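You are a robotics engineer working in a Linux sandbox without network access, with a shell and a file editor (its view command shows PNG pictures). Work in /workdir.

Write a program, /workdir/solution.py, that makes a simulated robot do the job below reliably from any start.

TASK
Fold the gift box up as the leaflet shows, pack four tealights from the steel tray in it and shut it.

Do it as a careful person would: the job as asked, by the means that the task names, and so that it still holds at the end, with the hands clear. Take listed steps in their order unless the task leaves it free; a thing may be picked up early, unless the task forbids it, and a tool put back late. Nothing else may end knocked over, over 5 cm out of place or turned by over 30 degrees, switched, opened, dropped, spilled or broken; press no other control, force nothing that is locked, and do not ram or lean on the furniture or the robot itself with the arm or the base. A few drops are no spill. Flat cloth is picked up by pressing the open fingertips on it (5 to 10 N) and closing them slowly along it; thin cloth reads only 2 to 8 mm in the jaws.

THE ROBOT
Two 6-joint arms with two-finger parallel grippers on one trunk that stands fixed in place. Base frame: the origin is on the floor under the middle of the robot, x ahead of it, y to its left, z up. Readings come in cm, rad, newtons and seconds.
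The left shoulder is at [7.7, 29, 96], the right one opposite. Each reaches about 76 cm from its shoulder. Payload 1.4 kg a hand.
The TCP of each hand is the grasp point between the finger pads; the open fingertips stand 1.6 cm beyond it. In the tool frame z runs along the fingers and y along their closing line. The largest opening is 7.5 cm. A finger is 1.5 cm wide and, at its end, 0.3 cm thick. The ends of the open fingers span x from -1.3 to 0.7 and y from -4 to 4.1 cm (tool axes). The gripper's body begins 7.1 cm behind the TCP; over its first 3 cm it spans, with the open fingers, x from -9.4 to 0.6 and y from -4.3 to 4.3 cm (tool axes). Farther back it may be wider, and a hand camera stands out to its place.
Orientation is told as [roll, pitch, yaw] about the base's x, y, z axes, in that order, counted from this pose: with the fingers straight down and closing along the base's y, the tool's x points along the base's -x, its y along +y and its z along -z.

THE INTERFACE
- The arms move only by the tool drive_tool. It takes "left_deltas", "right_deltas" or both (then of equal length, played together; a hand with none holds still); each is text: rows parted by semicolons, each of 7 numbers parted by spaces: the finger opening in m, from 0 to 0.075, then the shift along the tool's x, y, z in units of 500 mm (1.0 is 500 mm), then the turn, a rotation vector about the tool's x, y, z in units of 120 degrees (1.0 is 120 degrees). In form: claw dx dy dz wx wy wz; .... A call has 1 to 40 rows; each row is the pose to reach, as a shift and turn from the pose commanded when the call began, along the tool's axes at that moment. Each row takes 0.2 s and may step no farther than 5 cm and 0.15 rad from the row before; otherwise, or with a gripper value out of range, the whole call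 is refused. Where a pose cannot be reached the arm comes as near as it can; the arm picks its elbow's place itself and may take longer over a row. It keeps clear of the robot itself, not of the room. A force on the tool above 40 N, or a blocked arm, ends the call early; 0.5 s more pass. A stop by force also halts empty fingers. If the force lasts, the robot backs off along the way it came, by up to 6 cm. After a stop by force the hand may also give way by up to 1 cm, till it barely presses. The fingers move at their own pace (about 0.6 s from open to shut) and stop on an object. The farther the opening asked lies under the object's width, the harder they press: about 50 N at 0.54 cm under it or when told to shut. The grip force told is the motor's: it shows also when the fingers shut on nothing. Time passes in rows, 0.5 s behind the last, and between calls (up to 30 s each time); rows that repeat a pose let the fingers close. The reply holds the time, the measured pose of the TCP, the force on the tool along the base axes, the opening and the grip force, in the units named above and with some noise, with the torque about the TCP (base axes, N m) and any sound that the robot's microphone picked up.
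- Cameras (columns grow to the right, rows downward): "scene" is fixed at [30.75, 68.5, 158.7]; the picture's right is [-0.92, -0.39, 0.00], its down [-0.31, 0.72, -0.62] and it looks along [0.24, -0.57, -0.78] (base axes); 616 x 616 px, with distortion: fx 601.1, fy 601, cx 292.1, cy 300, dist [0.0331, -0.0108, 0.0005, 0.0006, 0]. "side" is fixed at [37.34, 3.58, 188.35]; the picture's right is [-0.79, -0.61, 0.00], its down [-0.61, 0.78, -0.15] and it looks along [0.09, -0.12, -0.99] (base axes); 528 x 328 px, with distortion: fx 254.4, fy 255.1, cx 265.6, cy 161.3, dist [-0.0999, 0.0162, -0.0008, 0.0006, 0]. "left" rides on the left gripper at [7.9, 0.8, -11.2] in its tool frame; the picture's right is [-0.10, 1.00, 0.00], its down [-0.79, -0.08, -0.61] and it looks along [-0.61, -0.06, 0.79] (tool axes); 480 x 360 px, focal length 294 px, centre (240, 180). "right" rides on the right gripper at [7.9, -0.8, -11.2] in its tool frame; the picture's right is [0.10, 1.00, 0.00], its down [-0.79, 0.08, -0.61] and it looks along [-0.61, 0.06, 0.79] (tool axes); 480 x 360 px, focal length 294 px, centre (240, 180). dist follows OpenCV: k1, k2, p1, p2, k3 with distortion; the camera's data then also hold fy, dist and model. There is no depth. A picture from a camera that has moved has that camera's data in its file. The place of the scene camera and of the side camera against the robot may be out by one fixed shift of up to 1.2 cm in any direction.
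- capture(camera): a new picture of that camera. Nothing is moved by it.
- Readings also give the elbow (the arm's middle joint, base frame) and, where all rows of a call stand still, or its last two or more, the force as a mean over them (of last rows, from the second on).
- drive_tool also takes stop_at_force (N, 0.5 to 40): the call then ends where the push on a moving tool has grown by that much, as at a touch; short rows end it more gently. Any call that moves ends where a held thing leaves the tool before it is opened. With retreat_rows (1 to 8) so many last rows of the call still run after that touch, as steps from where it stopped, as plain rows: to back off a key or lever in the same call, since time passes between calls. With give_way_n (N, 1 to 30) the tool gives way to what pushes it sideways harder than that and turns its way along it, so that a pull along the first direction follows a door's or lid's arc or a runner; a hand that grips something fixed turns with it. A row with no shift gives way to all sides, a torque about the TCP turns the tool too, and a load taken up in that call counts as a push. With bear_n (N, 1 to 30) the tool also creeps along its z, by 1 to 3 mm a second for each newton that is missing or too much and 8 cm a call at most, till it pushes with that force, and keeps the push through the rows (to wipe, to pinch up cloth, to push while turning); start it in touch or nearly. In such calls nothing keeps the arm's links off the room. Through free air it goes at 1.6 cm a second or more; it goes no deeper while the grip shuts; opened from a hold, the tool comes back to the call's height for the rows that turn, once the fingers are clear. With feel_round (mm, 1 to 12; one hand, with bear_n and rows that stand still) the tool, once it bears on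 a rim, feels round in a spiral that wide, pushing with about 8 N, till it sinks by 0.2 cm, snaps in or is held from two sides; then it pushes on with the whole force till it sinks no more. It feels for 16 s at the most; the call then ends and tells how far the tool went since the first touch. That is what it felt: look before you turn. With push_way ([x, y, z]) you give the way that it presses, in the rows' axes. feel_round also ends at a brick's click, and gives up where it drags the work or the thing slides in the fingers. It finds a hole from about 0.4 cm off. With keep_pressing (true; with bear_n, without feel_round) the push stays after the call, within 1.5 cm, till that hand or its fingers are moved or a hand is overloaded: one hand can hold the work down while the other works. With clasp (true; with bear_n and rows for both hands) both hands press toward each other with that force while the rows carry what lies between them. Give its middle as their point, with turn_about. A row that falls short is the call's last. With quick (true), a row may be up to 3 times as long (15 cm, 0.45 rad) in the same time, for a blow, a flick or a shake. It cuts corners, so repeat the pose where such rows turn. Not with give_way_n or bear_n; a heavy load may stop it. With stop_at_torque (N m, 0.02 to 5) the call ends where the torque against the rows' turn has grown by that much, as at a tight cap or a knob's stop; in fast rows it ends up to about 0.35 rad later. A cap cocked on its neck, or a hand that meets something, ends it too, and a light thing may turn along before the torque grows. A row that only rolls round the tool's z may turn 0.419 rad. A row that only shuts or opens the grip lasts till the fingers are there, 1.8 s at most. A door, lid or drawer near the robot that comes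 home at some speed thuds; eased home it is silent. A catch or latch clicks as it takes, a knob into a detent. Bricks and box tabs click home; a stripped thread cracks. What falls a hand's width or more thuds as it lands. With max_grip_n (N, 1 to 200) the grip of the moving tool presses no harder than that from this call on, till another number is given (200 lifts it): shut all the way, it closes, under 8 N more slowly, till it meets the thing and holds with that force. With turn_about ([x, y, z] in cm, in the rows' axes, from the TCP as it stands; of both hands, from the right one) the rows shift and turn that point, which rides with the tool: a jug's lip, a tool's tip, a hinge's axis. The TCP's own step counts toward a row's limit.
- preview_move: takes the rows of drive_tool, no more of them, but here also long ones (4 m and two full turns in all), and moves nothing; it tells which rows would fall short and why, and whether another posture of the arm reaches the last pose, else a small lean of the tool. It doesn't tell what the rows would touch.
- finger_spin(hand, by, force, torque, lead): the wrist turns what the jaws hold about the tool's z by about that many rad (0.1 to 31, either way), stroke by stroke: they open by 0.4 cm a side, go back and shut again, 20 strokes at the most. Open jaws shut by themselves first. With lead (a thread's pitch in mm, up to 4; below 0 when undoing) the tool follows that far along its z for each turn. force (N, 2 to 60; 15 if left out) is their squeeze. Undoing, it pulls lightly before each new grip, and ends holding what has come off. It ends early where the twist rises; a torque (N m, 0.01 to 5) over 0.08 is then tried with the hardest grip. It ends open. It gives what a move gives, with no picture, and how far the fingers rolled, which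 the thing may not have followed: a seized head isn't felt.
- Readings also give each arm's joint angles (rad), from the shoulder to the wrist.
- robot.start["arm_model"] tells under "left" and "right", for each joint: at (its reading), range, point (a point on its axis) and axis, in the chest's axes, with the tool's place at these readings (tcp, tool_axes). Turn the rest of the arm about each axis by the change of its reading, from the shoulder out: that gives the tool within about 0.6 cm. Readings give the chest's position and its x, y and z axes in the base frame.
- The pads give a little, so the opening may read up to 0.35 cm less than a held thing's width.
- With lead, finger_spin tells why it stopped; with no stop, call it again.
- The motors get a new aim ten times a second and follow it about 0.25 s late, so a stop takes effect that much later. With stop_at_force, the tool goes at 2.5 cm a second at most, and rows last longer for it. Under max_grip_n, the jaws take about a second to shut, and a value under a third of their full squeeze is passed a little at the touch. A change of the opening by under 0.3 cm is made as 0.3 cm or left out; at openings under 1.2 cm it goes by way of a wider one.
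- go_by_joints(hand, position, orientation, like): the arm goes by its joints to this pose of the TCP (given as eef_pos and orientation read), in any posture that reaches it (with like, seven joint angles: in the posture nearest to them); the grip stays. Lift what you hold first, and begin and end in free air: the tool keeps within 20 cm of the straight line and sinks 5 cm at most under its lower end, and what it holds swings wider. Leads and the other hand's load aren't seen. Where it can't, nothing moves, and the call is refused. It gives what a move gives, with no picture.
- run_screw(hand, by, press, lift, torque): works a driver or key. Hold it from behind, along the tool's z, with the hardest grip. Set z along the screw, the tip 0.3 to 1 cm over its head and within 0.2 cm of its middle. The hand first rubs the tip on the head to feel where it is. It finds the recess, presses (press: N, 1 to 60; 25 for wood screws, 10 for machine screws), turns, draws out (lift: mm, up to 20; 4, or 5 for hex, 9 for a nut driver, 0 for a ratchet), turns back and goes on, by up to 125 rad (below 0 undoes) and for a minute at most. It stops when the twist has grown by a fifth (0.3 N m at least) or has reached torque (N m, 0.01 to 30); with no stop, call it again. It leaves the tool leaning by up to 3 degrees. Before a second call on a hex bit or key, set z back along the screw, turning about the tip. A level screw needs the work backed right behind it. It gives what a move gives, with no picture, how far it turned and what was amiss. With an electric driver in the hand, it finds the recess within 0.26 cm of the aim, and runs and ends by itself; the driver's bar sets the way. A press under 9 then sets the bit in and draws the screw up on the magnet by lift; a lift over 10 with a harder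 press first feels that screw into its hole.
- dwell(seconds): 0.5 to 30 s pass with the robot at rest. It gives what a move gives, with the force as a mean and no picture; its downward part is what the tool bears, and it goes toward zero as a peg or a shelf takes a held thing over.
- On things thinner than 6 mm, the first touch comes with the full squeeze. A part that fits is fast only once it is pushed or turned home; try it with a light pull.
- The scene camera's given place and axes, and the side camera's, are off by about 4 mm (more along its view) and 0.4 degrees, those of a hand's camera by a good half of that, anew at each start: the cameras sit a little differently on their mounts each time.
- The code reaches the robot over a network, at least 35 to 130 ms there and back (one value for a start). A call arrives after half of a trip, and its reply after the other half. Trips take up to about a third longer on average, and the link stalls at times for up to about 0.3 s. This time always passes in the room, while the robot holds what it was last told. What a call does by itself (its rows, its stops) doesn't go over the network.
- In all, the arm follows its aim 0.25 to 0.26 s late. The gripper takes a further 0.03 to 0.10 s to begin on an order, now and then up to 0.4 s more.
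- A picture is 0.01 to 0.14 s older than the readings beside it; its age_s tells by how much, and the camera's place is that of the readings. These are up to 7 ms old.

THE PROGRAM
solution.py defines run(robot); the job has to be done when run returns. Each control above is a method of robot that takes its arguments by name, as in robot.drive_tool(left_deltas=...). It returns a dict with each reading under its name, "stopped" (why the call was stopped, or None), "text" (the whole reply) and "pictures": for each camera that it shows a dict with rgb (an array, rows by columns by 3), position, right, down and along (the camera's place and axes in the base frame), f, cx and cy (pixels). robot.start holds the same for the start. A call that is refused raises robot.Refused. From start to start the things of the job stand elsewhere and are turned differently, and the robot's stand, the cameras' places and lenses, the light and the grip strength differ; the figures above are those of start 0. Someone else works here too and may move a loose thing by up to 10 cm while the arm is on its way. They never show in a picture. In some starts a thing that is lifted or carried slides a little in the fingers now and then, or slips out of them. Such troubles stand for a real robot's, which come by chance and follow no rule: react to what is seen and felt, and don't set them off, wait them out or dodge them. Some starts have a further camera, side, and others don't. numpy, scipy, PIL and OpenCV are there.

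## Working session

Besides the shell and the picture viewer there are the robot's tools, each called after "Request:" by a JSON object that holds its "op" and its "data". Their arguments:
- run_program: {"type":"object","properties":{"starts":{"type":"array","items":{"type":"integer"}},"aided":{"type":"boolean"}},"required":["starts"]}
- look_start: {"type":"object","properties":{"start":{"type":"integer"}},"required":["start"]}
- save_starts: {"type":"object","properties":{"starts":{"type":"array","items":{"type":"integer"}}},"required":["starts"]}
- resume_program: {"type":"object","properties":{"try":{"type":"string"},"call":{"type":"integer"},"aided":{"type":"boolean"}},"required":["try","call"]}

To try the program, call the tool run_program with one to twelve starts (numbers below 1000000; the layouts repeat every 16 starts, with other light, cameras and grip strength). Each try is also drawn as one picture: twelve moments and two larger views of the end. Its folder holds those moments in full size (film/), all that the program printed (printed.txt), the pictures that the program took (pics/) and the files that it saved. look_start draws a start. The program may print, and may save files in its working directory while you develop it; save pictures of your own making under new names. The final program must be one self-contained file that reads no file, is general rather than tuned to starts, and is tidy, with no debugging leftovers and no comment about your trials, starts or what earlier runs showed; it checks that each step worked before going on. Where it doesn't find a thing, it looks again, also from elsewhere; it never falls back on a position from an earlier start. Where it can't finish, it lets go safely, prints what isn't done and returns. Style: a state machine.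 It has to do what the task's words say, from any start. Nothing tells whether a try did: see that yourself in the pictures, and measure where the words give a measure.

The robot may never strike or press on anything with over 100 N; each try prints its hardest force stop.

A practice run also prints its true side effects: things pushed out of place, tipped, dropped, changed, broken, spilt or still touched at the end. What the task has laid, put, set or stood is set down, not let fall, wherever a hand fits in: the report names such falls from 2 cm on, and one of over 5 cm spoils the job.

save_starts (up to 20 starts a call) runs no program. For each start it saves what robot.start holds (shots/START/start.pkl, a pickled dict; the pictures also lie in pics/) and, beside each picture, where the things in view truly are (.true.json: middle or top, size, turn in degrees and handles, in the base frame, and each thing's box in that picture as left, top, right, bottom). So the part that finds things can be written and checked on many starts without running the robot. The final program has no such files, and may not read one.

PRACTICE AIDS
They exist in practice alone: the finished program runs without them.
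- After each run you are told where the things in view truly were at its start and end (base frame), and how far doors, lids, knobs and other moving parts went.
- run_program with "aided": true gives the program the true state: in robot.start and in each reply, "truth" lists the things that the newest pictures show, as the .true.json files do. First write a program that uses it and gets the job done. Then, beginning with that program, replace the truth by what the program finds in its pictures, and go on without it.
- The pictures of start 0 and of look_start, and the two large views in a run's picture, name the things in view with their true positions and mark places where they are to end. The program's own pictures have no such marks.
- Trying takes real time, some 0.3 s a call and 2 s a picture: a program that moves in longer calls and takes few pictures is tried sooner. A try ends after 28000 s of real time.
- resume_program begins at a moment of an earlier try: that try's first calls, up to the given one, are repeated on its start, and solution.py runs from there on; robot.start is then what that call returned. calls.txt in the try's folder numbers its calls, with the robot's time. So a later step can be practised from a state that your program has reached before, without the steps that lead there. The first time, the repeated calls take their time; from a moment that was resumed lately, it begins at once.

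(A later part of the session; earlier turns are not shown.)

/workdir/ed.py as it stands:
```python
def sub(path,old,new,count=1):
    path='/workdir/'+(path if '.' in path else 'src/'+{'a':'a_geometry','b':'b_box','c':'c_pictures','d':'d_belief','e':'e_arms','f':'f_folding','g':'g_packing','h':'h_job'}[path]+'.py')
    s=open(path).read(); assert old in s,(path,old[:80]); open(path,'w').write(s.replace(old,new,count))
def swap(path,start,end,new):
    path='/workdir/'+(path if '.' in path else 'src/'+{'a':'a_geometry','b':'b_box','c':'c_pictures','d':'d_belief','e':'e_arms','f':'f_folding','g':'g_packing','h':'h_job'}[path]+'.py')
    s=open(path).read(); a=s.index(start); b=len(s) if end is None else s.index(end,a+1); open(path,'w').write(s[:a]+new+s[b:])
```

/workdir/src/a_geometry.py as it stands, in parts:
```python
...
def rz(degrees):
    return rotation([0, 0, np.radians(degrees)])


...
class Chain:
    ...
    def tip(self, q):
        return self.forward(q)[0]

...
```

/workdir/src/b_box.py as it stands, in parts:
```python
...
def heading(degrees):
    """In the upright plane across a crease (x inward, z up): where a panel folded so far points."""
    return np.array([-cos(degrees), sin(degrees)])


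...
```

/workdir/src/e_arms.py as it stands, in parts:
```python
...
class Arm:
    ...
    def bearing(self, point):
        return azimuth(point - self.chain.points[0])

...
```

```bash
cd /workdir && cat src/e_arms.py
```

```text
# ---------------------------------------------------------------- moving the arms

STIFFNESS = np.array([80, 80, 80, 12, 10, 10.0])  # of the joints, N m per rad
DEAD_BAND = np.array([0.007, 0.024, 0.0165, 0.021, 0.021, 0.015])  # from their friction, rad
SAG = np.array([0, 0.0045, 0.002, 0, 0, 0])  # under the arm's weight, rad
WRIST, CAMERA = np.array([(-4.4, 0, -18.3), (7.9, 0, -12.8)])  # seen from the fingertips
NEAR_LIMIT, RIGHT_LIMIT = 25, -36  # for the wrist: the chest is in the way, and maybe a shelf
CHEST = 21, 100  # the camera has to be farther out than this x, or above this z


class Stop:
    """A place on a hand's way: the tip's pose, the opening, and the force to push with
    at a point that lies `aside` along the fingers' closing line."""

    def __init__(self, tip, gap=None, force=(0, 0, 0), speed=2.5, aside=0.0):
        self.tip, self.gap, self.speed = tip, gap, speed
        self.force = np.r_[force, np.cross(aside * tip[:3, 1], force)]


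class Arm:
    """Turns ways of the true fingertips into commands that allow for the joints' offsets,
    friction and softness."""

    def __init__(self, hand, chain, belief, reply):
        self.hand, self.chain, self.belief = hand, chain, belief
        self.read(reply)
        self.restart()

    def restart(self):
        self.command = self.chain.tip(self.joints)
        self.aim, self.lead = self.joints.copy(), np.zeros(6)
        self.gap, self.force, self.extra = self.opening, np.zeros(6), np.zeros(6)

    def read(self, reply):
        self.joints = np.array(reply[self.hand + "_joint angles"])[JOINTS]
        self.opening = reply[self.hand + "_finger_gap"]
        self.squeeze = reply[self.hand + "_grip_force"]

    @property
    def tip(self):
        return self.belief.true_tip(self.hand, self.joints)

    @property
    def aimed_tip(self):
        return self.belief.true_tip(self.hand, self.aim)

    def solve(self, tip, near=None):
        """The joint readings at which the true fingertips stand at a pose."""
        offsets, tip = self.belief.offsets(self.hand), shift(*-self.belief.arm_shift(self.hand)) @ tip
        low, high = self.chain.limits.T + offsets + [[0.06], [-0.06]]
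        # Pressing with an upright hand takes some spare travel of the wrist; a hand that points back needs none.
        backward = -tip[:2, 2] @ heading(self.bearing(tip[:3, 3]))
        low[2], high[3] = 0.7 + offsets[2], np.interp(backward, (0.2, 0.45), (1.42, 1.51)) + offsets[3]
        start = self.chain.guess(tip) if near is None else near + offsets
        return self.chain.solve(tip, start, low, high) - offsets

    def posture(self, tip):
        """The joint readings for a pose, and how far short of it they fall."""
        q = self.solve(tip)
        distance, angle = apart(tip, self.belief.true_tip(self.hand, q))
        return q, distance + 10 * angle

    def bearing(self, point):
        return azimuth(point - self.chain.points[0])

    def radius(self, point):
        return np.linalg.norm((point - self.chain.points[0])[:2])

    def awkwardness(self, *tips):
        total = 0
        for tip in tips:
            q, shortfall = self.posture(tip)
            total += (shortfall + 0.3 * abs(q[5]) + 0.004 * (self.radius(tip[:3, 3]) - 36) ** 2
                      + np.maximum(0, (NEAR_LIMIT, RIGHT_LIMIT) - apply(tip, WRIST)[:2]).sum())
        return total

    def reaching(self, point, lean, offset=shift(), back=0):
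        """A pose at a point, with the camera toward the shoulder as far as it and the wrist have room,
        also when the hand is drawn `back` by so much."""
        def tip(turn, more):
            return pose(attitude(bearing - turn, lean + more), point) @ offset

        def cost(way):
            wrist, (x, _, z) = apply(tip(*way), (WRIST, CAMERA - (0, 0, back)))
            return (max(0, RIGHT_LIMIT - wrist[1]) + max(0, min(CHEST[0] - x, CHEST[1] - z))
                    + 0.002 * way[0] + 0.05 * way[1])

        bearing = self.bearing(point)
        return tip(*min(product(range(0, 91, 10), (0, 4, 8, 12)), key=cost))

    def viewpoint(self, point, distance):
        """A pose from which the hand's camera sees a point well clear of the fingers."""
        return self.reaching(point, np.clip(3 * (self.radius(point) - 42), 0, 35),
                             shift(distance * sin(23) - 7.9, 0, 12.8 - distance * cos(23)))

    def steps(self, stops):
        """Joint aims, openings and forces, one for each row."""
        tip, q, gap, force, steps = self.aimed_tip, self.aim, self.gap, self.force, []
        for stop in stops:
            end_gap = gap if stop.gap is None else stop.gap
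            distance, angle = apart(tip, stop.tip)
            count = int(np.ceil(max(distance / stop.speed, angle / min(0.13, 0.1 * stop.speed),
                                    abs(end_gap - gap) / 2.5,
                                    np.linalg.norm(stop.force[:3] - force[:3]) / 4, 0.1) - 0.05))
            for i in range(1, count + 1):
                share = i / count
                q = self.solve(between(tip, stop.tip, share), q)
                steps.append((q, gap + share * (end_gap - gap), force + share * (stop.force - force)))
            tip, gap, force = stop.tip, end_gap, stop.force
        return steps

    def command_for(self, q, lead, force):
        torque = self.chain.jacobian(q).T @ (force + self.extra) / 100
        low, high = self.chain.limits.T + [[0.005], [-0.005]]
        return self.chain.tip(np.clip(q + lead - SAG + torque / STIFFNESS, low, high))

    def commands(self, steps):
        """Lead each joint by its dead band in the way that it has to go."""
        rows, lack = [], (self.aim - self.joints) * (not self.force.any())
        for q, gap, force in steps:
            rate = np.clip((q - self.aim + lack) / 0.003, -1, 1)
            self.lead = rate * DEAD_BAND + (1 - np.abs(rate)) * self.lead * 0.7
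            lack = 0.6 * lack
            self.aim, self.gap, self.force = q, gap, force
            rows.append((self.command_for(q, self.lead, force), gap))
        return rows

    def text_for(self, rows):
        """The rows (tip pose, opening) as drive_tool takes them."""
        origin, lines = TIP @ inverse(self.command), []
        for self.command, gap in rows:
            delta = origin @ self.command @ inverse(TIP)
            numbers = np.r_[np.clip(gap, 0, 7.5) / 100, delta[:3, 3] / 50,
                            rotation_vector(delta[:3, :3]) / np.radians(120)]
            lines.append(" ".join(f"{n:.6f}" for n in numbers))
        return "; ".join(lines)

    def insist(self, limit):
        """Push harder from now on, by what would take up the tip's lag."""
        jacobian = self.chain.jacobian(self.joints)[:3]
        softness = jacobian / STIFFNESS @ jacobian.T / 100
        extra = self.extra[:3] + 0.5 * np.linalg.solve(softness, (self.aimed_tip - self.tip)[:3, 3])
        self.extra[:3] = extra * limit / max(limit, np.linalg.norm(extra))

    def correction(self):
        """A row that takes up what the joints still lack of their aims."""
        lack = self.aim - self.joints
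        onward = np.sign(lack) * np.maximum(np.sign(lack) * self.lead + np.abs(lack), DEAD_BAND)
        self.lead = np.where(np.abs(lack) > 0.003, np.clip(onward, -2 * DEAD_BAND, 2 * DEAD_BAND),
                             0.5 * self.lead)
        return [(self.command_for(self.aim, self.lead, self.force), self.gap)]


class Stopped(Failed):
    """A move that the robot cut short."""


class Body:
    """The robot: both arms and the cameras."""

    def __init__(self, robot):
        self.robot = robot
        start = robot.start
        chest = pose(np.array(start["chest axes"]).T, start["chest position"])
        chains = {hand: Chain(start["arm_model"][hand], chest) for hand in HANDS}
        self.belief = Belief(chains)
        self.arms = {hand: Arm(hand, chains[hand], self.belief, start) for hand in HANDS}
        self.fixed_cameras = [name for name in start["pictures"] if name not in HANDS]
        self.clicks = 0

    def call(self, control, **arguments):
        reply = getattr(self.robot, control)(**arguments)
        self.clicks += sum(sounds.count("click") for sounds in re.findall(r"heard: (.*)", reply["text"]))
        if "left_joint angles" in reply:
            for arm in self.arms.values():
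                arm.read(reply)
        return reply

    def view(self, name):
        picture = self.call("capture", camera=name)["pictures"][name]
        return View(name, picture, {hand: arm.joints for hand, arm in self.arms.items()},
                    {hand: arm.opening for hand, arm in self.arms.items()})

    def wait(self, seconds):
        self.call("dwell", seconds=seconds)

    def play(self, rows, through=True, **options):
        """Send rows (tip pose, opening) for one hand or both, split where they step too far."""
        length = max(len(r) for r in rows.values())
        rows = {hand: r + r[-1:] * (length - len(r)) for hand, r in rows.items()}
        last = {hand: self.arms[hand].command for hand in rows}
        fine = {hand: [] for hand in rows}
        to_tcp = inverse(TIP)
        for i in range(length):
            spans = [apart(last[hand] @ to_tcp, rows[hand][i][0] @ to_tcp) for hand in rows]
            parts = int(max(max(d / 4.7, a / 0.147) for d, a in spans)) + 1
            for hand in rows:
                tip, gap = rows[hand][i]
                fine[hand] += [(between(last[hand], tip, (k + 1) / parts), gap) for k in range(parts)]
                last[hand] = tip
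        done, count = 0, len(next(iter(fine.values())))
        while done < count:
            reply = self.call("drive_tool", **options, **{
                hand + "_deltas": self.arms[hand].text_for(fine[hand][done:done + 40])
                for hand in fine})
            stop = reply["stopped"] or ""
            shortfalls = [float(cm) + 10 * float(rad) for cm, rad in
                          re.findall(r"short by ([\d.]+) cm and ([\d.]+) rad", reply["text"])]
            if through and "held thing left" in stop:
                done += int(re.search(r"row (\d+)", stop)[1])
            elif stop or max(shortfalls, default=0) > 3:
                for hand in fine:
                    self.arms[hand].restart()
                raise Stopped(stop or "out of reach")
            else:
                done += 40
            if stop or shortfalls:  # the robot now counts from where the hands stand
                for hand in fine:
                    self.arms[hand].command = self.arms[hand].chain.tip(self.arms[hand].joints)
                if stop or done < count:
                    return self.play({hand: fine[hand][min(done, count - 1):] for hand in fine}, through, **options)

    def move(self, hand, *stops, **options):
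        self.move_both({hand: stops}, **options)

    def move_both(self, ways, **options):
        self.play({hand: self.arms[hand].commands(self.arms[hand].steps(stops))
                   for hand, stops in ways.items()}, **options)

    def trace(self, hand, *ways, limit=4):
        """Go along one list of stops after the other, pushing harder where the hand lags."""
        arm = self.arms[hand]
        for stops in ways:
            self.move(hand, *stops)
            arm.insist(limit)
        arm.extra = np.zeros(6)

    def grip(self, hand, gap, force=200):
        """Move the fingers alone, and wait until they are there."""
        arm = self.arms[hand]
        arm.gap = gap
        self.play({hand: [(arm.command, gap)]}, max_grip_n=force)

    def settle(self, hand, tolerance=0.25, tries=2):
        """Bring a hand that is in free air to where it was sent."""
        arm = self.arms[hand]
        for _ in range(tries):
            if apart(arm.tip, arm.aimed_tip)[0] < tolerance:
                break
            self.play({hand: arm.correction()})

    def swing(self, hand, tip):
        """Go by the joints; this also makes the robot's own aim known again."""
        arm = self.arms[hand]
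        q = arm.solve(tip)
        command = arm.chain.tip(q)
        tcp = command @ inverse(TIP)
        angles = Rotation.from_matrix(tcp[:3, :3] @ FINGERS_DOWN).as_euler("xyz")
        reply = self.call("go_by_joints", hand=hand, position=tcp[:3, 3].tolist(),
                          orientation=angles.tolist(), like=np.insert(q, 2, 0).tolist())
        if reply["stopped"]:
            arm.restart()
            raise Stopped(reply["stopped"])
        arm.command, arm.aim = command, q
        arm.lead, arm.force, arm.extra = np.zeros((3, 6))


OUTER, MIDDLE, INNER = -1, 0, 1  # of the two fingers, across a crease


class Section:
    """A hand that works in the upright plane across a crease, its fingers closing in that plane:
    x runs inward from the crease, z up from the table."""

    def __init__(self, arm, hinge, along=0.0, samples=((0, 0), (0, -35)), aside=0.0):
        """`samples` are pairs of x and lean that the hand will have to reach. It stands `aside`
        toward its camera, to keep the fingers' sloping sides off a wall."""
        self.arm, self.hinge, self.along, self.aside = arm, hinge, along, aside
        costs = {}
        for self.yaw in (90, -90):
            costs[self.yaw] = arm.awkwardness(*[self.stop((x, 1), lean).tip for x, lean in samples])
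        self.yaw = min(costs, key=costs.get)
        self.awkwardness = costs[self.yaw]

    @property
    def frame(self):
        panel = PANELS[self.hinge]
        inward = np.cross(panel.axis, [0, 0, 1])
        origin = panel.pivot * [1, 1, 0] + np.abs(panel.axis) * self.along
        return self.arm.belief.box @ pose(rz(azimuth(inward)), origin)

    @property
    def sense(self):
        return -np.sign(self.yaw)

    @property
    def lean(self):
        return np.degrees(np.arcsin(self.sense * self.arm.tip[2, 1]))

    def stop(self, point, lean=0.0, finger=MIDDLE, gap=0.0, force=(0, 0), speed=2.5,
             opening=None, share=1.0):
        """One finger at a point, the hand leaning outward. `opening` is asked for instead of
        `gap` to squeeze; with a `share` under 1 the other finger bears part of the force."""
        x, z = np.asarray(point) - finger * gap / 2 * np.array([cos(lean), sin(lean)])
        frame = self.frame
        tip = frame @ pose(ry(-lean) @ attitude(self.yaw), (x, self.aside * self.sense, z))
        return Stop(tip, gap if opening is None else opening, frame[:3, :3] @ [force[0], 0, force[1]],
                    speed, finger * self.sense * share * gap / 2)

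    def lookout(self, side):
        """A viewpoint clear of a standing wall that leans to one side of the crease, as far as is easy."""
        stops = {lean: self.stop((3.3 * side, 8.5), -side * lean, gap=7.5 * (side == INNER)) for lean in (0, 12, 24)}
        return stops[min(stops, key=lambda lean: self.arm.awkwardness(stops[lean].tip) - 0.05 * lean)]

    def where(self, finger):
        """Where a finger has got to."""
        tip = inverse(self.frame) @ self.arm.tip
        return apply(tip, (0, finger * self.sense * self.arm.opening / 2, 0))[[0, 2]]
```

```bash
cd /workdir && python - <<'E'
from ed import *
sub('e','''        backward = -tip[:2, 2] @ heading(self.bearing(tip[:3, 3]))''','''        backward = -tip[:3, 2] @ rz(self.bearing(tip[:3, 3]))[:, 0]''')
E
cat src/a_geometry.py | sed -n 1,80p; cat src/b_box.py
```

```text
"""Fold a mailer box from its flat blank, pack four tealights in it and shut it.

A model of the card is fitted to the pictures before and after each deed. The state machine
at the end of the file goes on only when that fit shows that the deed has worked.
"""
import re
from collections import Counter
from contextlib import suppress
from itertools import cycle, product

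import cv2
import numpy as np
from scipy import ndimage
from scipy.spatial.transform import Rotation

# ---------------------------------------------------------------- geometry
# Lengths are in cm, forces in N; angles are in degrees unless they are joint angles.

HANDS = ("left", "right")
FINGERS_DOWN = np.diag([-1.0, 1.0, -1.0])


class Failed(Exception):
    """A step that cannot be finished."""


class Lost(Failed):
    """A picture in which the box is not recognised."""


def rotation(vector):
    return cv2.Rodrigues(np.asarray(vector, float))[0]


def rotation_vector(matrix):
    return Rotation.from_matrix(matrix).as_rotvec()


def rx(degrees):
    return rotation([np.radians(degrees), 0, 0])


def ry(degrees):
    return rotation([0, np.radians(degrees), 0])


def rz(degrees):
    return rotation([0, 0, np.radians(degrees)])


def sin(degrees):
    return np.sin(np.radians(degrees))


def cos(degrees):
    return np.cos(np.radians(degrees))


def wrap(degrees):
    return (degrees + 180) % 360 - 180


def azimuth(vector):
    return np.degrees(np.arctan2(vector[1], vector[0]))


def pose(turn=None, place=(0, 0, 0)):
    m = np.eye(4)
    if turn is not None:
        m[:3, :3] = turn
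    m[:3, 3] = place
    return m


def shift(x=0.0, y=0.0, z=0.0):
    return pose(place=(x, y, z))


def inverse(m):
    return pose(m[:3, :3].T, -m[:3, :3].T @ m[:3, 3])


# ---------------------------------------------------------------- the box's cut
# Box frame: origin under the middle of the floor, y toward the lid, z up.
# Panels of the +x side end in "+", their mirror images in "-".

CARD = 0.26
HALF_WIDTH, HALF_LENGTH, EAR_CREASE = 8.15, 8.65, 8.32
WALL, RIM, INNER_WALL, LID, FLAP, WING = 4.77, 0.68, 4.68, 16.3, 3.83, 4.01


class Panel:
    """A convex piece of card, hinged on its parent; the outline lies in the flat blank."""

    def __init__(self, parent, pivot, axis, outline):
        self.parent = parent
        self.pivot = np.array([*pivot, CARD / 2])
        self.axis = np.array([*axis, 0.0])
        outline = np.array(outline, float)
        self.corners = np.c_[outline, np.zeros(len(outline))]
        sides = np.roll(outline, -1, 0) - outline
        outward = np.c_[sides[:, 1], -sides[:, 0], np.zeros(len(sides))]
        self.normals = np.vstack([outward, [0, 0, 1], [0, 0, -1]])
        self.levels = np.r_[(outward[:, :2] * outline).sum(1), CARD, 0]
        samples, tangents = [], []
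        for corner, side in zip(outline, sides):
            length = np.linalg.norm(side)
            count = max(1, int(length / 0.55))
            samples += [[*(corner + side * (i + 0.5) / count), 0] for i in range(count)]
            tangents += [[*(side / length), 0]] * count
        self.samples, self.tangents = np.array(samples), np.array(tangents)
        self.on_crease = (np.abs(np.cross(self.samples - self.pivot, self.axis)[:, 2]) < 1e-6) & bool(parent)


def cut_blank():
    def mirror(outline):
        return [(-x, y) for x, y in outline][::-1]

    def whole(half):
        return half + mirror(half)

    panels = {
        "floor": Panel(None, (0, 0), (1, 0), whole([(8.15, -8.65), (8.15, 8.65)])),
        "front": Panel("floor", (0, -8.65), (-1, 0), whole([(8.2, -13.42), (8.2, -8.65)])),
        "rim": Panel("front", (0, -13.42), (-1, 0), whole([(7.9, -14.1), (8.1, -13.42)])),
        "inner": Panel("rim", (0, -14.1), (-1, 0), whole([(7.55, -18.78), (7.85, -14.1)])),
        "back": Panel("floor", (0, 8.65), (1, 0), whole([(8.15, 8.65), (8.15, 13.42)])),
        "lid": Panel("back", (0, 13.42), (1, 0), whole([(7.65, 13.42), (7.65, 29.72)])),
        "flap": Panel("lid", (0, 29.72), (1, 0), whole([(7.1, 29.72), (6.0, 33.55)])),
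    }
    for s, tag in ((1, "+"), (-1, "-")):
        sided = list if s > 0 else mirror
        panels["side" + tag] = Panel("floor", (8.15 * s, 0), (0, -s), sided(
            [(8.15, -8.32), (12.9, -8.32), (12.9, 8.32), (8.15, 8.32)]))
        panels["front ear" + tag] = Panel("side" + tag, (0, -8.32), (-1, 0), sided(
            [(8.4, -14.3), (11.65, -14.3), (12.7, -12.3), (12.7, -8.32), (8.4, -8.32)]))
        panels["back ear" + tag] = Panel("side" + tag, (0, 8.32), (1, 0), sided(
            [(8.45, 8.32), (12.72, 8.32), (12.72, 11.9), (11.66, 13.78), (8.45, 13.78)]))
        panels["wing" + tag] = Panel("lid", (7.65 * s, 0), (0, -s), sided(
            [(7.65, 13.9), (8.95, 14.5), (10.0, 15.6), (10.85, 16.8), (11.66, 18.3),
             (11.66, 27.4), (7.65, 28.8)]))
    return panels


PANELS = cut_blank()
NAMES = list(PANELS)
HINGES = NAMES[1:]


def hangs_on(name, hinge):
    while name is not None and name != hinge:
        name = PANELS[name].parent
    return name is not None


PARENTS = np.array([NAMES.index(panel.parent or "floor") for panel in PANELS.values()])
MOVES_WITH = np.array([[hangs_on(name, hinge) for hinge in HINGES] for name in NAMES], float)


def panel_poses(box, angles):
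    poses = {}
    for name, panel in PANELS.items():
        if panel.parent is None:
            poses[name] = box
        else:
            fold = turn_about(panel.axis * np.radians(angles.get(name, 0.0)), panel.pivot)
            poses[name] = poses[panel.parent] @ fold
    return poses


def first_hits(poses, origin, directions):
    """For each ray the index of the first panel that it meets (or -1), and how far off."""
    depth, index = np.full(len(directions), 1e9), np.full(len(directions), -1)
    for i, (name, panel) in enumerate(PANELS.items()):
        local = inverse(poses[name])
        rate = directions @ local[:3, :3].T @ panel.normals.T
        rate[np.abs(rate) < 1e-9] = 1e-9
        crossing = (panel.levels - panel.normals @ apply(local, origin)) / rate
        enters = np.where(rate < 0, crossing, 0).max(1)
        leaves = np.where(rate > 0, crossing, 1e9).min(1)
        nearer = (enters < leaves) & (enters < depth)
        depth[nearer], index[nearer] = enters[nearer], i
    return index, depth


def heading(degrees):
    """In the upright plane across a crease (x inward, z up): where a panel folded so far points."""
    return np.array([-cos(degrees), sin(degrees)])


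def on_panels(folds, lengths, off=CARD / 2):
    """In that plane: the end of a row of panels, moved `off` the last one's outer face."""
    total = np.cumsum(folds)
    return [0, CARD / 2] + heading(total) @ lengths + off * heading(total[-1] - 90)


def on_inner_wall(front, roll, along, off=CARD / 2):
    rim = min(0.7 * roll, 85)
    return on_panels([front, rim, roll - rim], [WALL, RIM, along], off)


def on_lid(back, lid, along, off=CARD / 2):
    return on_panels([back, lid], [WALL, along], off)
```

```bash
cd /workdir && cat src/f_folding.py
```

```text
# ---------------------------------------------------------------- deeds of the hands

PRESS = 19  # with which the inner finger holds the card down


def side_of(name):
    """Of a hinge, along the box's x; of a hand, along the robot's y."""
    return 1 if name.endswith(("+", "left")) else -1


def raised(stop, height, speed=2.5):
    return Stop(shift(z=height) @ stop.tip, stop.gap, speed=speed)


def backed_off(stop, distance, speed=2.5):
    return Stop(stop.tip @ shift(z=-distance), stop.gap, speed=speed)


def clearance(spheres, others):
    distances = np.linalg.norm(spheres[0][:, None] - others[0], axis=2)
    return (distances - spheres[1][:, None] - others[1]).min()


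class Hands(Body):
    """What the hands can do to the card, the tray and the tealights."""

    def __init__(self, robot):
        super().__init__(robot)
        self.parked, self.holding = set(), set()
        self.work_place = self.tray = self.tray_home = self.taken_from = None

    # -- getting about

    def look(self, hand, *viewpoints):
        """Bring the belief up to date with the hand's camera, from where it is and from further
        viewpoints: card that is seen edge on leaves much in doubt. Returns the last picture."""
        self.belief.loosen(1.5, *HINGES)
        self.belief.expect_shift(0.3, 0.7)
        views = [self.view(hand)]
        for stop in viewpoints:
            self.move(hand, stop)
            views.append(self.view(hand))
        if not self.belief.see(*views):
            raise Lost("the box is not where it was")
        if self.work_place is not None and not self.box_is_at(self.work_place, 6):
            raise Failed("the box has left its place")
        return views[-1]

    def box_is_at(self, place, tolerance):
        distance, angle = apart(self.belief.box, place)
        return distance < tolerance and np.degrees(angle) < 3 * tolerance

    def rise(self, hand):
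        arm = self.arms[hand]
        tops = [apply(m, PANELS[name].corners)[:, 2].max() for name, m in self.belief.poses().items()]
        lack = max(self.belief.table + 11, max(tops) + 4) - arm.aimed_tip[2, 3]
        self.holding.discard(hand)
        if lack > 1:
            self.move(hand, Stop(arm.aimed_tip), Stop(shift(z=lack) @ arm.aimed_tip))

    def park(self, hand):
        if hand not in self.parked:
            self.rise(hand)
            aside = 42 if hand == "left" else -35
            self.swing(hand, pose(attitude(0), (30, aside, self.belief.table + 24)))
            self.parked.add(hand)

    def approach(self, hand, tip, gap=None):
        """Bring a hand over its work; the other one makes way, unless it holds the box."""
        for other in set(HANDS) - {hand} - self.holding:
            self.park(other)
        self.rise(hand)
        self.parked.discard(hand)
        here = self.arms[hand].aimed_tip
        if self.holding and abs(here[0, 3] - tip[0, 3]) > 7:  # round the other hand
            self.swing(hand, self.arms[hand].reaching((here + tip)[:3, 3] / 2 + (0, 8 * side_of(hand), 2), 0))
        self.swing(hand, tip)
        if gap is not None:
            self.move(hand, Stop(tip, gap), max_grip_n=200)

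    def let_go(self, hand):
        arm = self.arms[hand]
        if hand not in self.parked:
            arm.extra, arm.gap = np.zeros(6), arm.opening
            self.move(hand, Stop(arm.tip, min(7.5, arm.opening + 2), speed=1))
            self.rise(hand)

    # -- raising a panel with one hand

    def nick(self, cut, length, angle):
        """Start a crease in a panel that lies nearly flat. With one finger in the crease and one on the
        table, the hand closes until the panel is a strut between them; then it tilts and takes it along."""
        arm, lifted = cut.arm, min(1, max(0, angle) / 6)
        first, last = 3.15 - length - 0.5 * lifted, 0.22 - length / 2

        def level(opening, z=-0.3, press=15, speed=0.5):
            middle = np.interp(opening, (length, length + 1.2), (last, first))
            return cut.stop((middle - 3.75, z), 3.5, OUTER, 7.5, (0, -press), speed, opening, 0)

        def tilted(tilt, less):
            return cut.stop(foot, -tilt, INNER, gap, (0, -PRESS), 0.5, gap - less)

        self.move(arm.hand, level(7.5, 1 + 1.7 * lifted, 0, 2))
        self.settle(arm.hand, 0.2)
        with suppress(Stopped):  # the edge may snap off the finger with a jolt
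            self.move(arm.hand, level(7.5, press=0, speed=0.8), *map(level, np.linspace(7.5, length, 12)),
                      level(length), max_grip_n=35)
            foot, gap = cut.where(INNER), arm.opening
            most = next((tilt for tilt in range(44, 30, -2) if arm.posture(tilted(tilt, 0).tip)[1] < 0.1), 30)
            self.move(arm.hand, tilted(-2, 0.35), tilted(4, 0.35), tilted(12, 0.7), tilted(most, 0.7))
            if arm.squeeze > 3:
                self.wait(3)
        self.release(cut)

    def release(self, cut):
        """Open, so that the panel springs back, and draw the hand out."""
        arm, foot, lean = cut.arm, cut.where(INNER), cut.lean
        arm.gap = arm.opening
        free = cut.stop(foot + (0, 0.6), max(lean, -15), INNER, 7, speed=1)
        self.move(arm.hand, cut.stop(foot, lean, INNER, arm.gap, (0, -6), 1),
                  cut.stop(foot, lean, INNER, 7, (0, -4), 0.6), free, backed_off(free, 5),
                  cut.lookout(INNER), max_grip_n=200)

    def scoop(self, cut, length, angle, end, seconds):
        """The outer finger takes a raised edge, the inner one climbs the panel's face as they
        close, until the panel stands between them. The hand then turns it on to `end`."""
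        arm, depth = cut.arm, length * sin(angle)

        def forked(fold, off=0.0, press=None, speed=0.3):
            gap = min(length * cos(fold) + 0.3, (depth * cos(fold) + CARD) / sin(fold)) + 1.6 * off
            press = np.interp(fold, (25, 60), (16, 5)) if press is None else press
            return cut.stop(on_panels([fold], [length]) - (off, depth), 0, OUTER, min(gap, 7.5), (0, -press),
                            speed, min(gap, 7.5) - 0.3 * (fold > angle), 0)

        def gripped(fold, gap=0.0, speed=0.6):
            return cut.stop(on_panels([fold], [length - depth], 0), 90 - fold, gap=gap, force=(0, -3), speed=speed)

        self.move(arm.hand, raised(forked(angle, 1.1, 0), depth + 1, 2))
        self.settle(arm.hand)
        folds = [fold for fold in (13, 16, 20, 24, 28, 33, 40, 50, 62, 75) if fold > angle + 1]
        self.move(arm.hand, raised(forked(angle, 1.1, 0), -0.4, 0.8), forked(angle, 1.1, 8, 1),
                  forked(angle, 0.2, 8), forked(angle), *[forked(fold) for fold in folds if fold < 40], max_grip_n=45)
        if arm.squeeze > 3 or angle > 25:
            self.move(arm.hand, *[forked(fold) for fold in folds if fold >= 40], gripped(90, speed=0.3))
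            end = next((fold for fold in range(end, 105, -5) if arm.posture(gripped(fold + 3).tip)[1] < 0.1), 105)
            way = np.linspace(90, end, 4)
            with suppress(Stopped):  # the ears may bar the last of the way
                self.move(arm.hand, *[gripped(fold) for fold in way])
            self.wait(seconds)
            self.move(arm.hand, *[gripped(fold, speed=1) for fold in way[-2::-1]])
        arm.gap = arm.opening
        free = Stop(arm.tip, 7, speed=1)
        self.move(arm.hand, raised(free, 0.3, 1), raised(free, 6), cut.lookout(INNER), max_grip_n=200)

    def flatten(self, cut, length, angle, seconds):
        """Lay a standing panel over on the card, so that it springs back to about upright."""
        hand, inside = cut.arm.hand, min(4.8, 6.6 - length * cos(angle))
        self.move(hand, cut.stop((inside, length * sin(angle) + 1.3), 0, INNER, 7.5, speed=2))
        self.settle(hand)
        self.move(hand, cut.stop((inside, -0.4), 0, INNER, 7.5, speed=0.8),
                  cut.stop((inside, -0.4), 0, INNER, 7.5, (0, -10), 1, share=0.5))
        foot = cut.where(INNER)
        start = foot[0] + length * cos(angle - 5)
        stops = [cut.stop(foot, -tilt, INNER, gap, (push, -PRESS - push / 4), 0.6) for tilt, gap, push in zip(
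            (5, 19, 32, 34, 34), np.linspace(start, 1.5, 5), (0, 0, 2, 6, 8))]
        with suppress(Stopped):
            self.move(hand, cut.stop(foot, 0, INNER, 7.5, (0, -PRESS), 1), *stops, max_grip_n=25)
        self.wait(seconds)
        self.release(cut)

    def fold_up(self, cut, length, enough, end=140, seconds=4):
        """Fold a panel, round after round, until it stays at `enough`.
        Card springs back, so it is turned as far as `end` and held there for some `seconds`."""
        hand, hinge, belief, flattened, scooped = cut.arm.hand, cut.hinge, self.belief, 0, False
        ears = [name for name in HINGES if PANELS[name].parent == hinge]
        for attempt in range(8):
            if self.keep_place(2.2) or not attempt:
                self.approach(hand, cut.stop((2, 14)).tip, 7.5)
                self.look(hand)
                self.move(hand, cut.lookout(INNER))
                self.look(hand, cut.lookout(OUTER))
            angle = belief.angles[hinge]
            if angle >= enough or flattened >= 2 and angle > enough - 8:
                return
            if angle < (25 if scooped else 14):
                belief.expect_fold(hinge, angle + 14, angle)
                self.nick(cut, length, angle)
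                scooped = False
            elif angle < 54:
                belief.expect_fold(hinge, 0.5 * end, angle)
                self.scoop(cut, length, angle, end, seconds)
                scooped = True
            else:
                belief.expect_fold(hinge, 89, angle)
                for ear in ears:  # they meet the floor and are bent back
                    belief.expect_angle(ear, belief.angles[ear] - 16, 12)
                self.flatten(cut, length, angle, 15 if ears else 4)
                flattened += 1
            self.look(hand, cut.lookout(OUTER))
            if belief.angles[hinge] >= enough:
                return
        raise Failed(f"the {hinge} does not stay up")

    def wall_section(self, arm, hinge):
        return Section(arm, hinge, -5.5, [(2, 0)])

    def right_wall(self, hand, hinge):
        """Push a side wall that has sagged outward back past the upright."""
        cut = self.wall_section(self.arms[hand], hinge)
        edge = -WALL * cos(min(90, self.belief.angles[hinge]))

        def stop(x, z, speed=2.5):
            return cut.stop((x, z), 0, OUTER, 4, speed=speed)

        self.approach(hand, stop(edge - 1.5, 11).tip, 4)
        self.belief.expect_angle(hinge, 85, 6)
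        self.belief.expect_shift(0.6, 2)
        self.move(hand, stop(edge - 1.5, 7), stop(edge - 1.5, 3.2), stop(edge - 0.5, 3.2))
        self.trace(hand, [stop(-0.2, 3.2, 1)], [stop(0.5, 3.2, 1)])
        self.wait(5)
        self.move(hand, stop(-1.7, 3.2, 1), stop(-1.7, 10))
        self.look(hand, cut.stop((-4, 10)))

    # -- moving and holding the box

    def keep_place(self, tolerance):
        """Bring the box back to where it is worked on, if it has strayed. Returns whether it had."""
        place = self.work_place
        if place is None:
            return False
        # Nearer, the chest is in the way; farther, the arms hardly reach.
        within = min(place[0, 3] - 1, 39) < self.belief.box[0, 3] < max(place[0, 3] + 1, 41)
        if within and self.box_is_at(place, tolerance):
            return False
        self.work_place = None
        try:
            self.carry(place)
        finally:
            self.work_place = place
        if not self.box_is_at(place, 3):
            raise Failed("the box has not come to its place")
        return True

    def carry(self, goal):
        """Take the box by a standing side wall and slide it to a place."""
        belief = self.belief
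        for holder in list(self.holding):
            self.let_go(holder)

        def cost(cut):
            there = goal @ inverse(belief.box) @ cut.stop((0, 1.8)).tip
            return cut.awkwardness + cut.arm.awkwardness(there) + 0.05 * abs(cut.along - 2)

        cut = min((Section(arm, hinge, along, [(0, 0)]) for arm in self.arms.values()
                   for hinge in ("side+", "side-") if belief.angles[hinge] > 50
                   for along in (-4, 0, 4)), key=cost)
        hand, arm = cut.arm.hand, cut.arm
        self.approach(hand, cut.stop((0, 10)).tip, 4)
        self.look(hand)
        fold = belief.angles[cut.hinge]
        grasp = cut.stop(on_panels([fold], [1.7], 0), gap=4 + 4 * abs(cos(fold)), speed=1.5)
        self.move(hand, raised(grasp, 7), raised(grasp, 4), grasp)
        self.settle(hand)
        self.grip(hand, 0, 40)
        if arm.opening > 0.8:
            raise Failed("the side wall is not between the fingers")
        held, end = inverse(arm.tip) @ belief.box, Stop(goal @ inverse(belief.box) @ grasp.tip, 0)
        try:
            self.move(hand, raised(Stop(grasp.tip), 0.3), raised(end, 0.3, 1.5), end, through=False)
            self.settle(hand)
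        finally:
            belief.expect_box(arm.tip @ held, 1.0, 4)
            belief.loosen(3, cut.hinge)
        self.move(hand, Stop(end.tip, grasp.gap), Stop(end.tip), raised(Stop(end.tip), 9))
        self.look(hand)

    def hold_floor(self, hand, busy):
        """Press the floor down with shut fingers, leaning away from the other hand's `busy` poses."""
        arm, belief = self.arms[hand], self.belief
        other = next(a for a in self.arms.values() if a is not arm)
        taken = [np.concatenate(part) for part in zip(
            *[belief.arm_spheres(other.hand, other.posture(tip)[0]) for tip in busy])]
        card = np.vstack([apply(m, PANELS[name].samples) for name, m in belief.poses().items()])
        card = card[card[:, 2] > belief.table + 1]
        choices = []
        for x, roll, toward, lean in product((-3, 0, 3), (-90, -45, 0, 45, 90), range(-60, 61, 30), (20, 35)):
            point = apply(belief.box, (x, 6, 0.2))
            tip = pose(attitude(arm.bearing(point) + roll, lean, toward - roll), point)
            q, shortfall = arm.posture(tip)
            centres, radii = belief.arm_spheres(hand, q)
            room = min(clearance((centres[1:], radii[1:]), (card, 0)),
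                       (centres[3:, 2] - radii[3:]).min() - belief.table)
            choices.append((min(clearance((centres, radii), taken), 4) + 2 * min(room, 1.5)
                            - 5 * shortfall - 0.02 * lean - 0.005 * abs(roll), inverse(belief.box) @ tip))
        grasp = max(choices, key=lambda choice: choice[0])[1]
        self.approach(hand, shift(z=11) @ belief.box @ grasp, 0)
        self.look(hand)
        tip = belief.box @ grasp
        self.move(hand, Stop(shift(z=8) @ tip), Stop(shift(z=2) @ tip), Stop(tip, speed=1),
                  Stop(tip, force=(0, 0, -22)))
        self.holding.add(hand)

    def hold_front(self, hand):
        """Take the rolled front wall between the fingers."""
        cut = Section(self.arms[hand], "front")
        self.approach(hand, cut.stop((0.33, 10)).tip, 4)
        self.look(hand)
        self.move(hand, cut.stop((0.33, 8), gap=4), cut.stop((0.33, 1.5), gap=4))
        self.settle(hand)
        grasp = cut.stop((0.33, 1.5))
        self.move(hand, grasp, grasp, cut.stop((0.33, 1.5), force=(0, -5)), max_grip_n=30)
        self.belief.expect_shift(0.3, 1.5)
        self.holding.add(hand)

    # -- the ears

    def ear_stop(self, arm, hinge, fold, off=0.0):
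        """A fingertip low on an ear's outer face, where the side wall bears the push best."""
        belief, side, end = self.belief, side_of(hinge), -1 if "front" in hinge else 1
        ear = panel_poses(belief.box, {**belief.angles, hinge: fold})[hinge]
        length = np.ptp(PANELS[hinge].corners[:, 1])
        point = apply(ear, (side * (HALF_WIDTH + 1), end * (EAR_CREASE + 0.7 * length), -off))
        point[2] = belief.table + 1.2
        outward, away, bearing = azimuth(-ear[:3, 2]), azimuth(end * belief.box[:3, 1]), arm.bearing(point)
        wanted = wrap(away - bearing) + (wrap(outward - away) if fold > 90 else 0)
        yaw = bearing + np.clip(wanted, -108, 108)
        lean = np.interp(fold, (110, 135), (0, 22)) * sin(min(90, 1.5 * abs(bearing + wanted - yaw)))
        finger = np.sign(side * belief.box[:3, 0] @ attitude(away)[:, 1])
        return Stop(pose(attitude(yaw, lean, outward + 180 - yaw), point) @ shift(-0.7, -2 * finger),
                    4, speed=1.5)

    def over_end(self, hand, hinge):
        """A viewpoint that shows one end of the box from aslant."""
        point = apply(self.belief.box, (0, -9 if "front" in hinge else 9, 2))
        return Stop(self.arms[hand].viewpoint(point, 27), speed=4)

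    def fold_ear(self, hand, hinge, enough):
        """Sweep an ear inward, far past its place, until it stays at `enough`."""
        arm, belief = self.arms[hand], self.belief

        def stop(fold, off=0.0):
            return self.ear_stop(arm, hinge, fold, off)

        self.approach(hand, raised(stop(belief.angles[hinge], 1.5), 10).tip, 4)
        belief.expect_fold(hinge, belief.angles[hinge], -30)
        self.look(hand)
        for end in (155, 162, 166):
            angle = belief.angles[hinge]
            if angle >= enough:
                return
            belief.expect_fold(hinge, 85, angle)
            belief.loosen(6, PANELS[hinge].parent)
            self.move(hand, raised(stop(angle, 1.5), 8), raised(stop(angle, 1.5), 5), stop(angle, 1.5))
            self.settle(hand)
            folds = [fold for fold in (15, 40, 65, 90, 112, 134, end) if fold > angle + 5]
            self.trace(hand, *[[stop(fold - 10), stop(fold)] for fold in folds], [stop(end)])
            self.wait(8)
            self.move(hand, stop(end - 20), stop(115), stop(95), raised(stop(95), 9))
            self.look(hand, self.over_end(hand, hinge))
        if belief.angles[hinge] < enough:
            raise Failed(f"the {hinge} does not stay in")

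    # -- the double front wall

    # Pairs of the front wall's angle and the roll over its rim, as the three creases share them
    # when the inner wall is pushed from below and from above.
    SWEEP_WAY = ((15, 4), (35, 7), (55, 10), (72, 12), (86, 14), (90, 20), (90, 30), (90, 45), (88, 62), (86, 80),
                 (85, 100))
    TUCK_WAY = ((62, 28), (74, 38), (78, 55), (79, 75), (81, 95), (83, 113), (85, 130))

    def front_angles(self):
        angles = self.belief.angles
        return angles["front"], angles["rim"] + angles["inner"]

    def expect_front(self, *pairs):
        self.belief.guesses = [{"front": front, "rim": 0.5 * roll, "inner": 0.5 * roll} for front, roll in pairs]
        self.belief.loosen(5, "front ear+", "front ear-", "side+", "side-")
        self.belief.expect_shift(0.4, 1.5)

    def lift_front(self, hand, push):
        """Press a fingertip against the inner wall's end and take it up along, so that it stays off the table.
        A harder `push` slips less but kinks the rim, and the crease that is bent first stays the softer one."""
        cut = Section(self.arms[hand], "front")
        self.approach(hand, cut.stop((-6, 11)).tip, 7.5)
        self.look(hand)

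        def at_end(fold, force, off=0.0, speed=1.0):
            point = on_panels([fold], [WALL + RIM + INNER_WALL + off], -CARD / 2)
            return cut.stop(point, 3 + 0.7 * fold, OUTER, 7.5, force, speed)

        self.expect_front((8, 0), (0, 0), (20, 5))
        self.move(hand, raised(at_end(0, (0, 0), 1.2), 2.5, 2))
        self.settle(hand)
        self.move(hand, at_end(0, (0, -5), 1.2), at_end(0, (1, -5), speed=0.6), *[at_end(0, (push, -12))] * 2,
                  *[at_end(0, (push, -2))] * 3, at_end(16, (push, -1.5)), *[at_end(26, (push, -1))] * 2,
                  at_end(36, (5.5, 0)))
        self.wait(2)
        self.move(hand, at_end(22, (3, 0)), at_end(22, (0, 0), 2), raised(at_end(22, (0, 0), 2), 6))
        self.look(hand, cut.stop((-12, 9)))

    def sweep_stop(self, cut, front, roll):
        lean = np.interp(front + roll, (150, 200), (55, 30))
        push = np.interp(front + roll, (84, 100, 110, 160), (1.5, 4, 7.5, 5)) * heading(front + 0.7 * roll + 90)
        return cut.stop(on_inner_wall(front, roll, np.interp(front + roll, (84, 104), (3.4, 2.7))), lean, OUTER, 7.5, push, 1.5)

    def sweep_front(self, hand):
        """Slide a finger under the inner wall's end and sweep the whole front up and over."""
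        cut = Section(self.arms[hand], "front")
        self.approach(hand, cut.stop((-6, 11)).tip, 7.5)
        self.look(hand)

        def under(x, z, force=(0, 0), speed=1.0):
            return cut.stop((x, z), 55, OUTER, 7.5, force, speed)

        front = self.front_angles()[0]
        self.expect_front((55, 45), (55, 15), (front, 0), (25, 25), (70, 60), (55, 85))
        self.move(hand, under(-12.5, 5, speed=3), under(-11.5, 1.2, speed=1.5))
        self.settle(hand)
        self.move(hand, under(-11.5, 0.25, (0, -4)))
        self.trace(hand, [under(-9.5, 0.25, (2, -4))], [under(-8.4, 0.25, (2, -4))], limit=3)
        self.trace(hand, *[[self.sweep_stop(cut, *pair)] for pair in self.SWEEP_WAY], limit=5)
        self.wait(3)
        self.move(hand, cut.stop(on_inner_wall(78, 70, 2.8), 45, OUTER, 7.5, speed=1.5),
                  cut.stop(on_inner_wall(55, 45, 3.5, 2), 45, OUTER, 7.5), cut.stop((-8, 13), gap=7.5))
        self.look(hand, cut.stop((0, 13)))

    def tuck_front(self, hand):
        """Roll the inner wall down with one finger while the other backs the front wall,
        then squeeze the two walls together at their feet, so that the tabs take."""
        cut = Section(self.arms[hand], "front")
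        self.approach(hand, cut.stop((-5, 14)).tip, 5)
        self.look(hand)
        start, self.clicks = self.front_angles(), 0

        def astride(front, roll, off=0.2, push=2.0):
            lean = np.interp(roll, (55, 80, 97, 113, 130), (50, 40, 30, 20, 12))
            point, outward = on_inner_wall(front, roll, 3.6, off), heading(front - 90)
            gap = ((point - [0, CARD / 2]) @ outward - CARD / 2) / (outward @ [cos(lean), sin(lean)])
            gap = np.clip(gap, 4.5 if roll < 95 else 3.3, 7.5)
            return cut.stop(point, lean, INNER, gap, push * heading(min(front + roll + 100, 265)), 1 if push else 2)

        def at_foot(z, gap, force, lean=0, x=-0.1):
            return cut.stop((x, z), lean, OUTER, gap, force, 1)

        self.expect_front((90, 180), (53, 86), (70, 60), (50, 50), (70, 115), start)
        self.move(hand, astride(*start, 3, 0), astride(*start, 1, 0))
        self.settle(hand)
        self.trace(hand, *[[astride(*pair)] for pair in self.TUCK_WAY if pair[1] > min(start[1] + 5, 110)],
                   *[[at_foot(z, 3.3, (0, -2), 5, -0.3)] for z in (1.8, 0.9, 0.3, 0.2)], limit=6.5)
        for gap in (2.4, 1.8, 1.3):
            self.move(hand, *[at_foot(0.9, gap, (1, 0))] * 2)
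        # In a firm grip the inner wall cannot sink into the slots, so the pads slide down it in a light one.
        for grip in (7.5, 12, 7.5, 16):
            self.move(hand, at_foot(0.9, 1.4, (0, 0)), *[at_foot(1.5, 1.4, (0, 0))] * 2)
            self.grip(hand, 0, grip)
            self.move(hand, at_foot(1.2, 0, (0, -10)), *[at_foot(0.3, 0, (0, -20))] * 4)
            self.move(hand, *[at_foot(0.3, 0, (0, -3))] * 2, max_grip_n=200)
            if self.clicks >= 2:
                break
        self.move(hand, cut.stop((0.4, 1), gap=3, speed=1.5), cut.stop((0.4, 11), gap=3))
        if self.clicks >= 2:
            self.expect_front((90, 180))
        self.look(hand, cut.stop((-7, 12)))

    def press_front_home(self, hand):
        """Press on top of the rolled wall, harder and harder, until both tabs have clicked."""
        arm, box = self.arms[hand], self.belief.box
        point = apply(box, (0, -8.2, 5.2))
        yaw = min((azimuth(sign * box[:3, 1]) for sign in (1, -1)),
                  key=lambda yaw: abs(wrap(yaw - arm.bearing(point))))

        def over(height, press=0, speed=1.5):
            return Stop(pose(attitude(yaw), point + (0, 0, height)) @ shift(0.3), 0, (0, 0, -press), speed)

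        self.approach(hand, over(7).tip, 0)
        self.expect_front((90, 180), (60, 110))
        self.move(hand, over(1))
        self.settle(hand)
        for press in (6, 12, 16, 20, 24):
            if self.clicks < 2:
                self.move(hand, over(0, press))
        self.move(hand, over(0), over(6))
        self.look(hand, Section(arm, "front").stop((-7, 12)))
```

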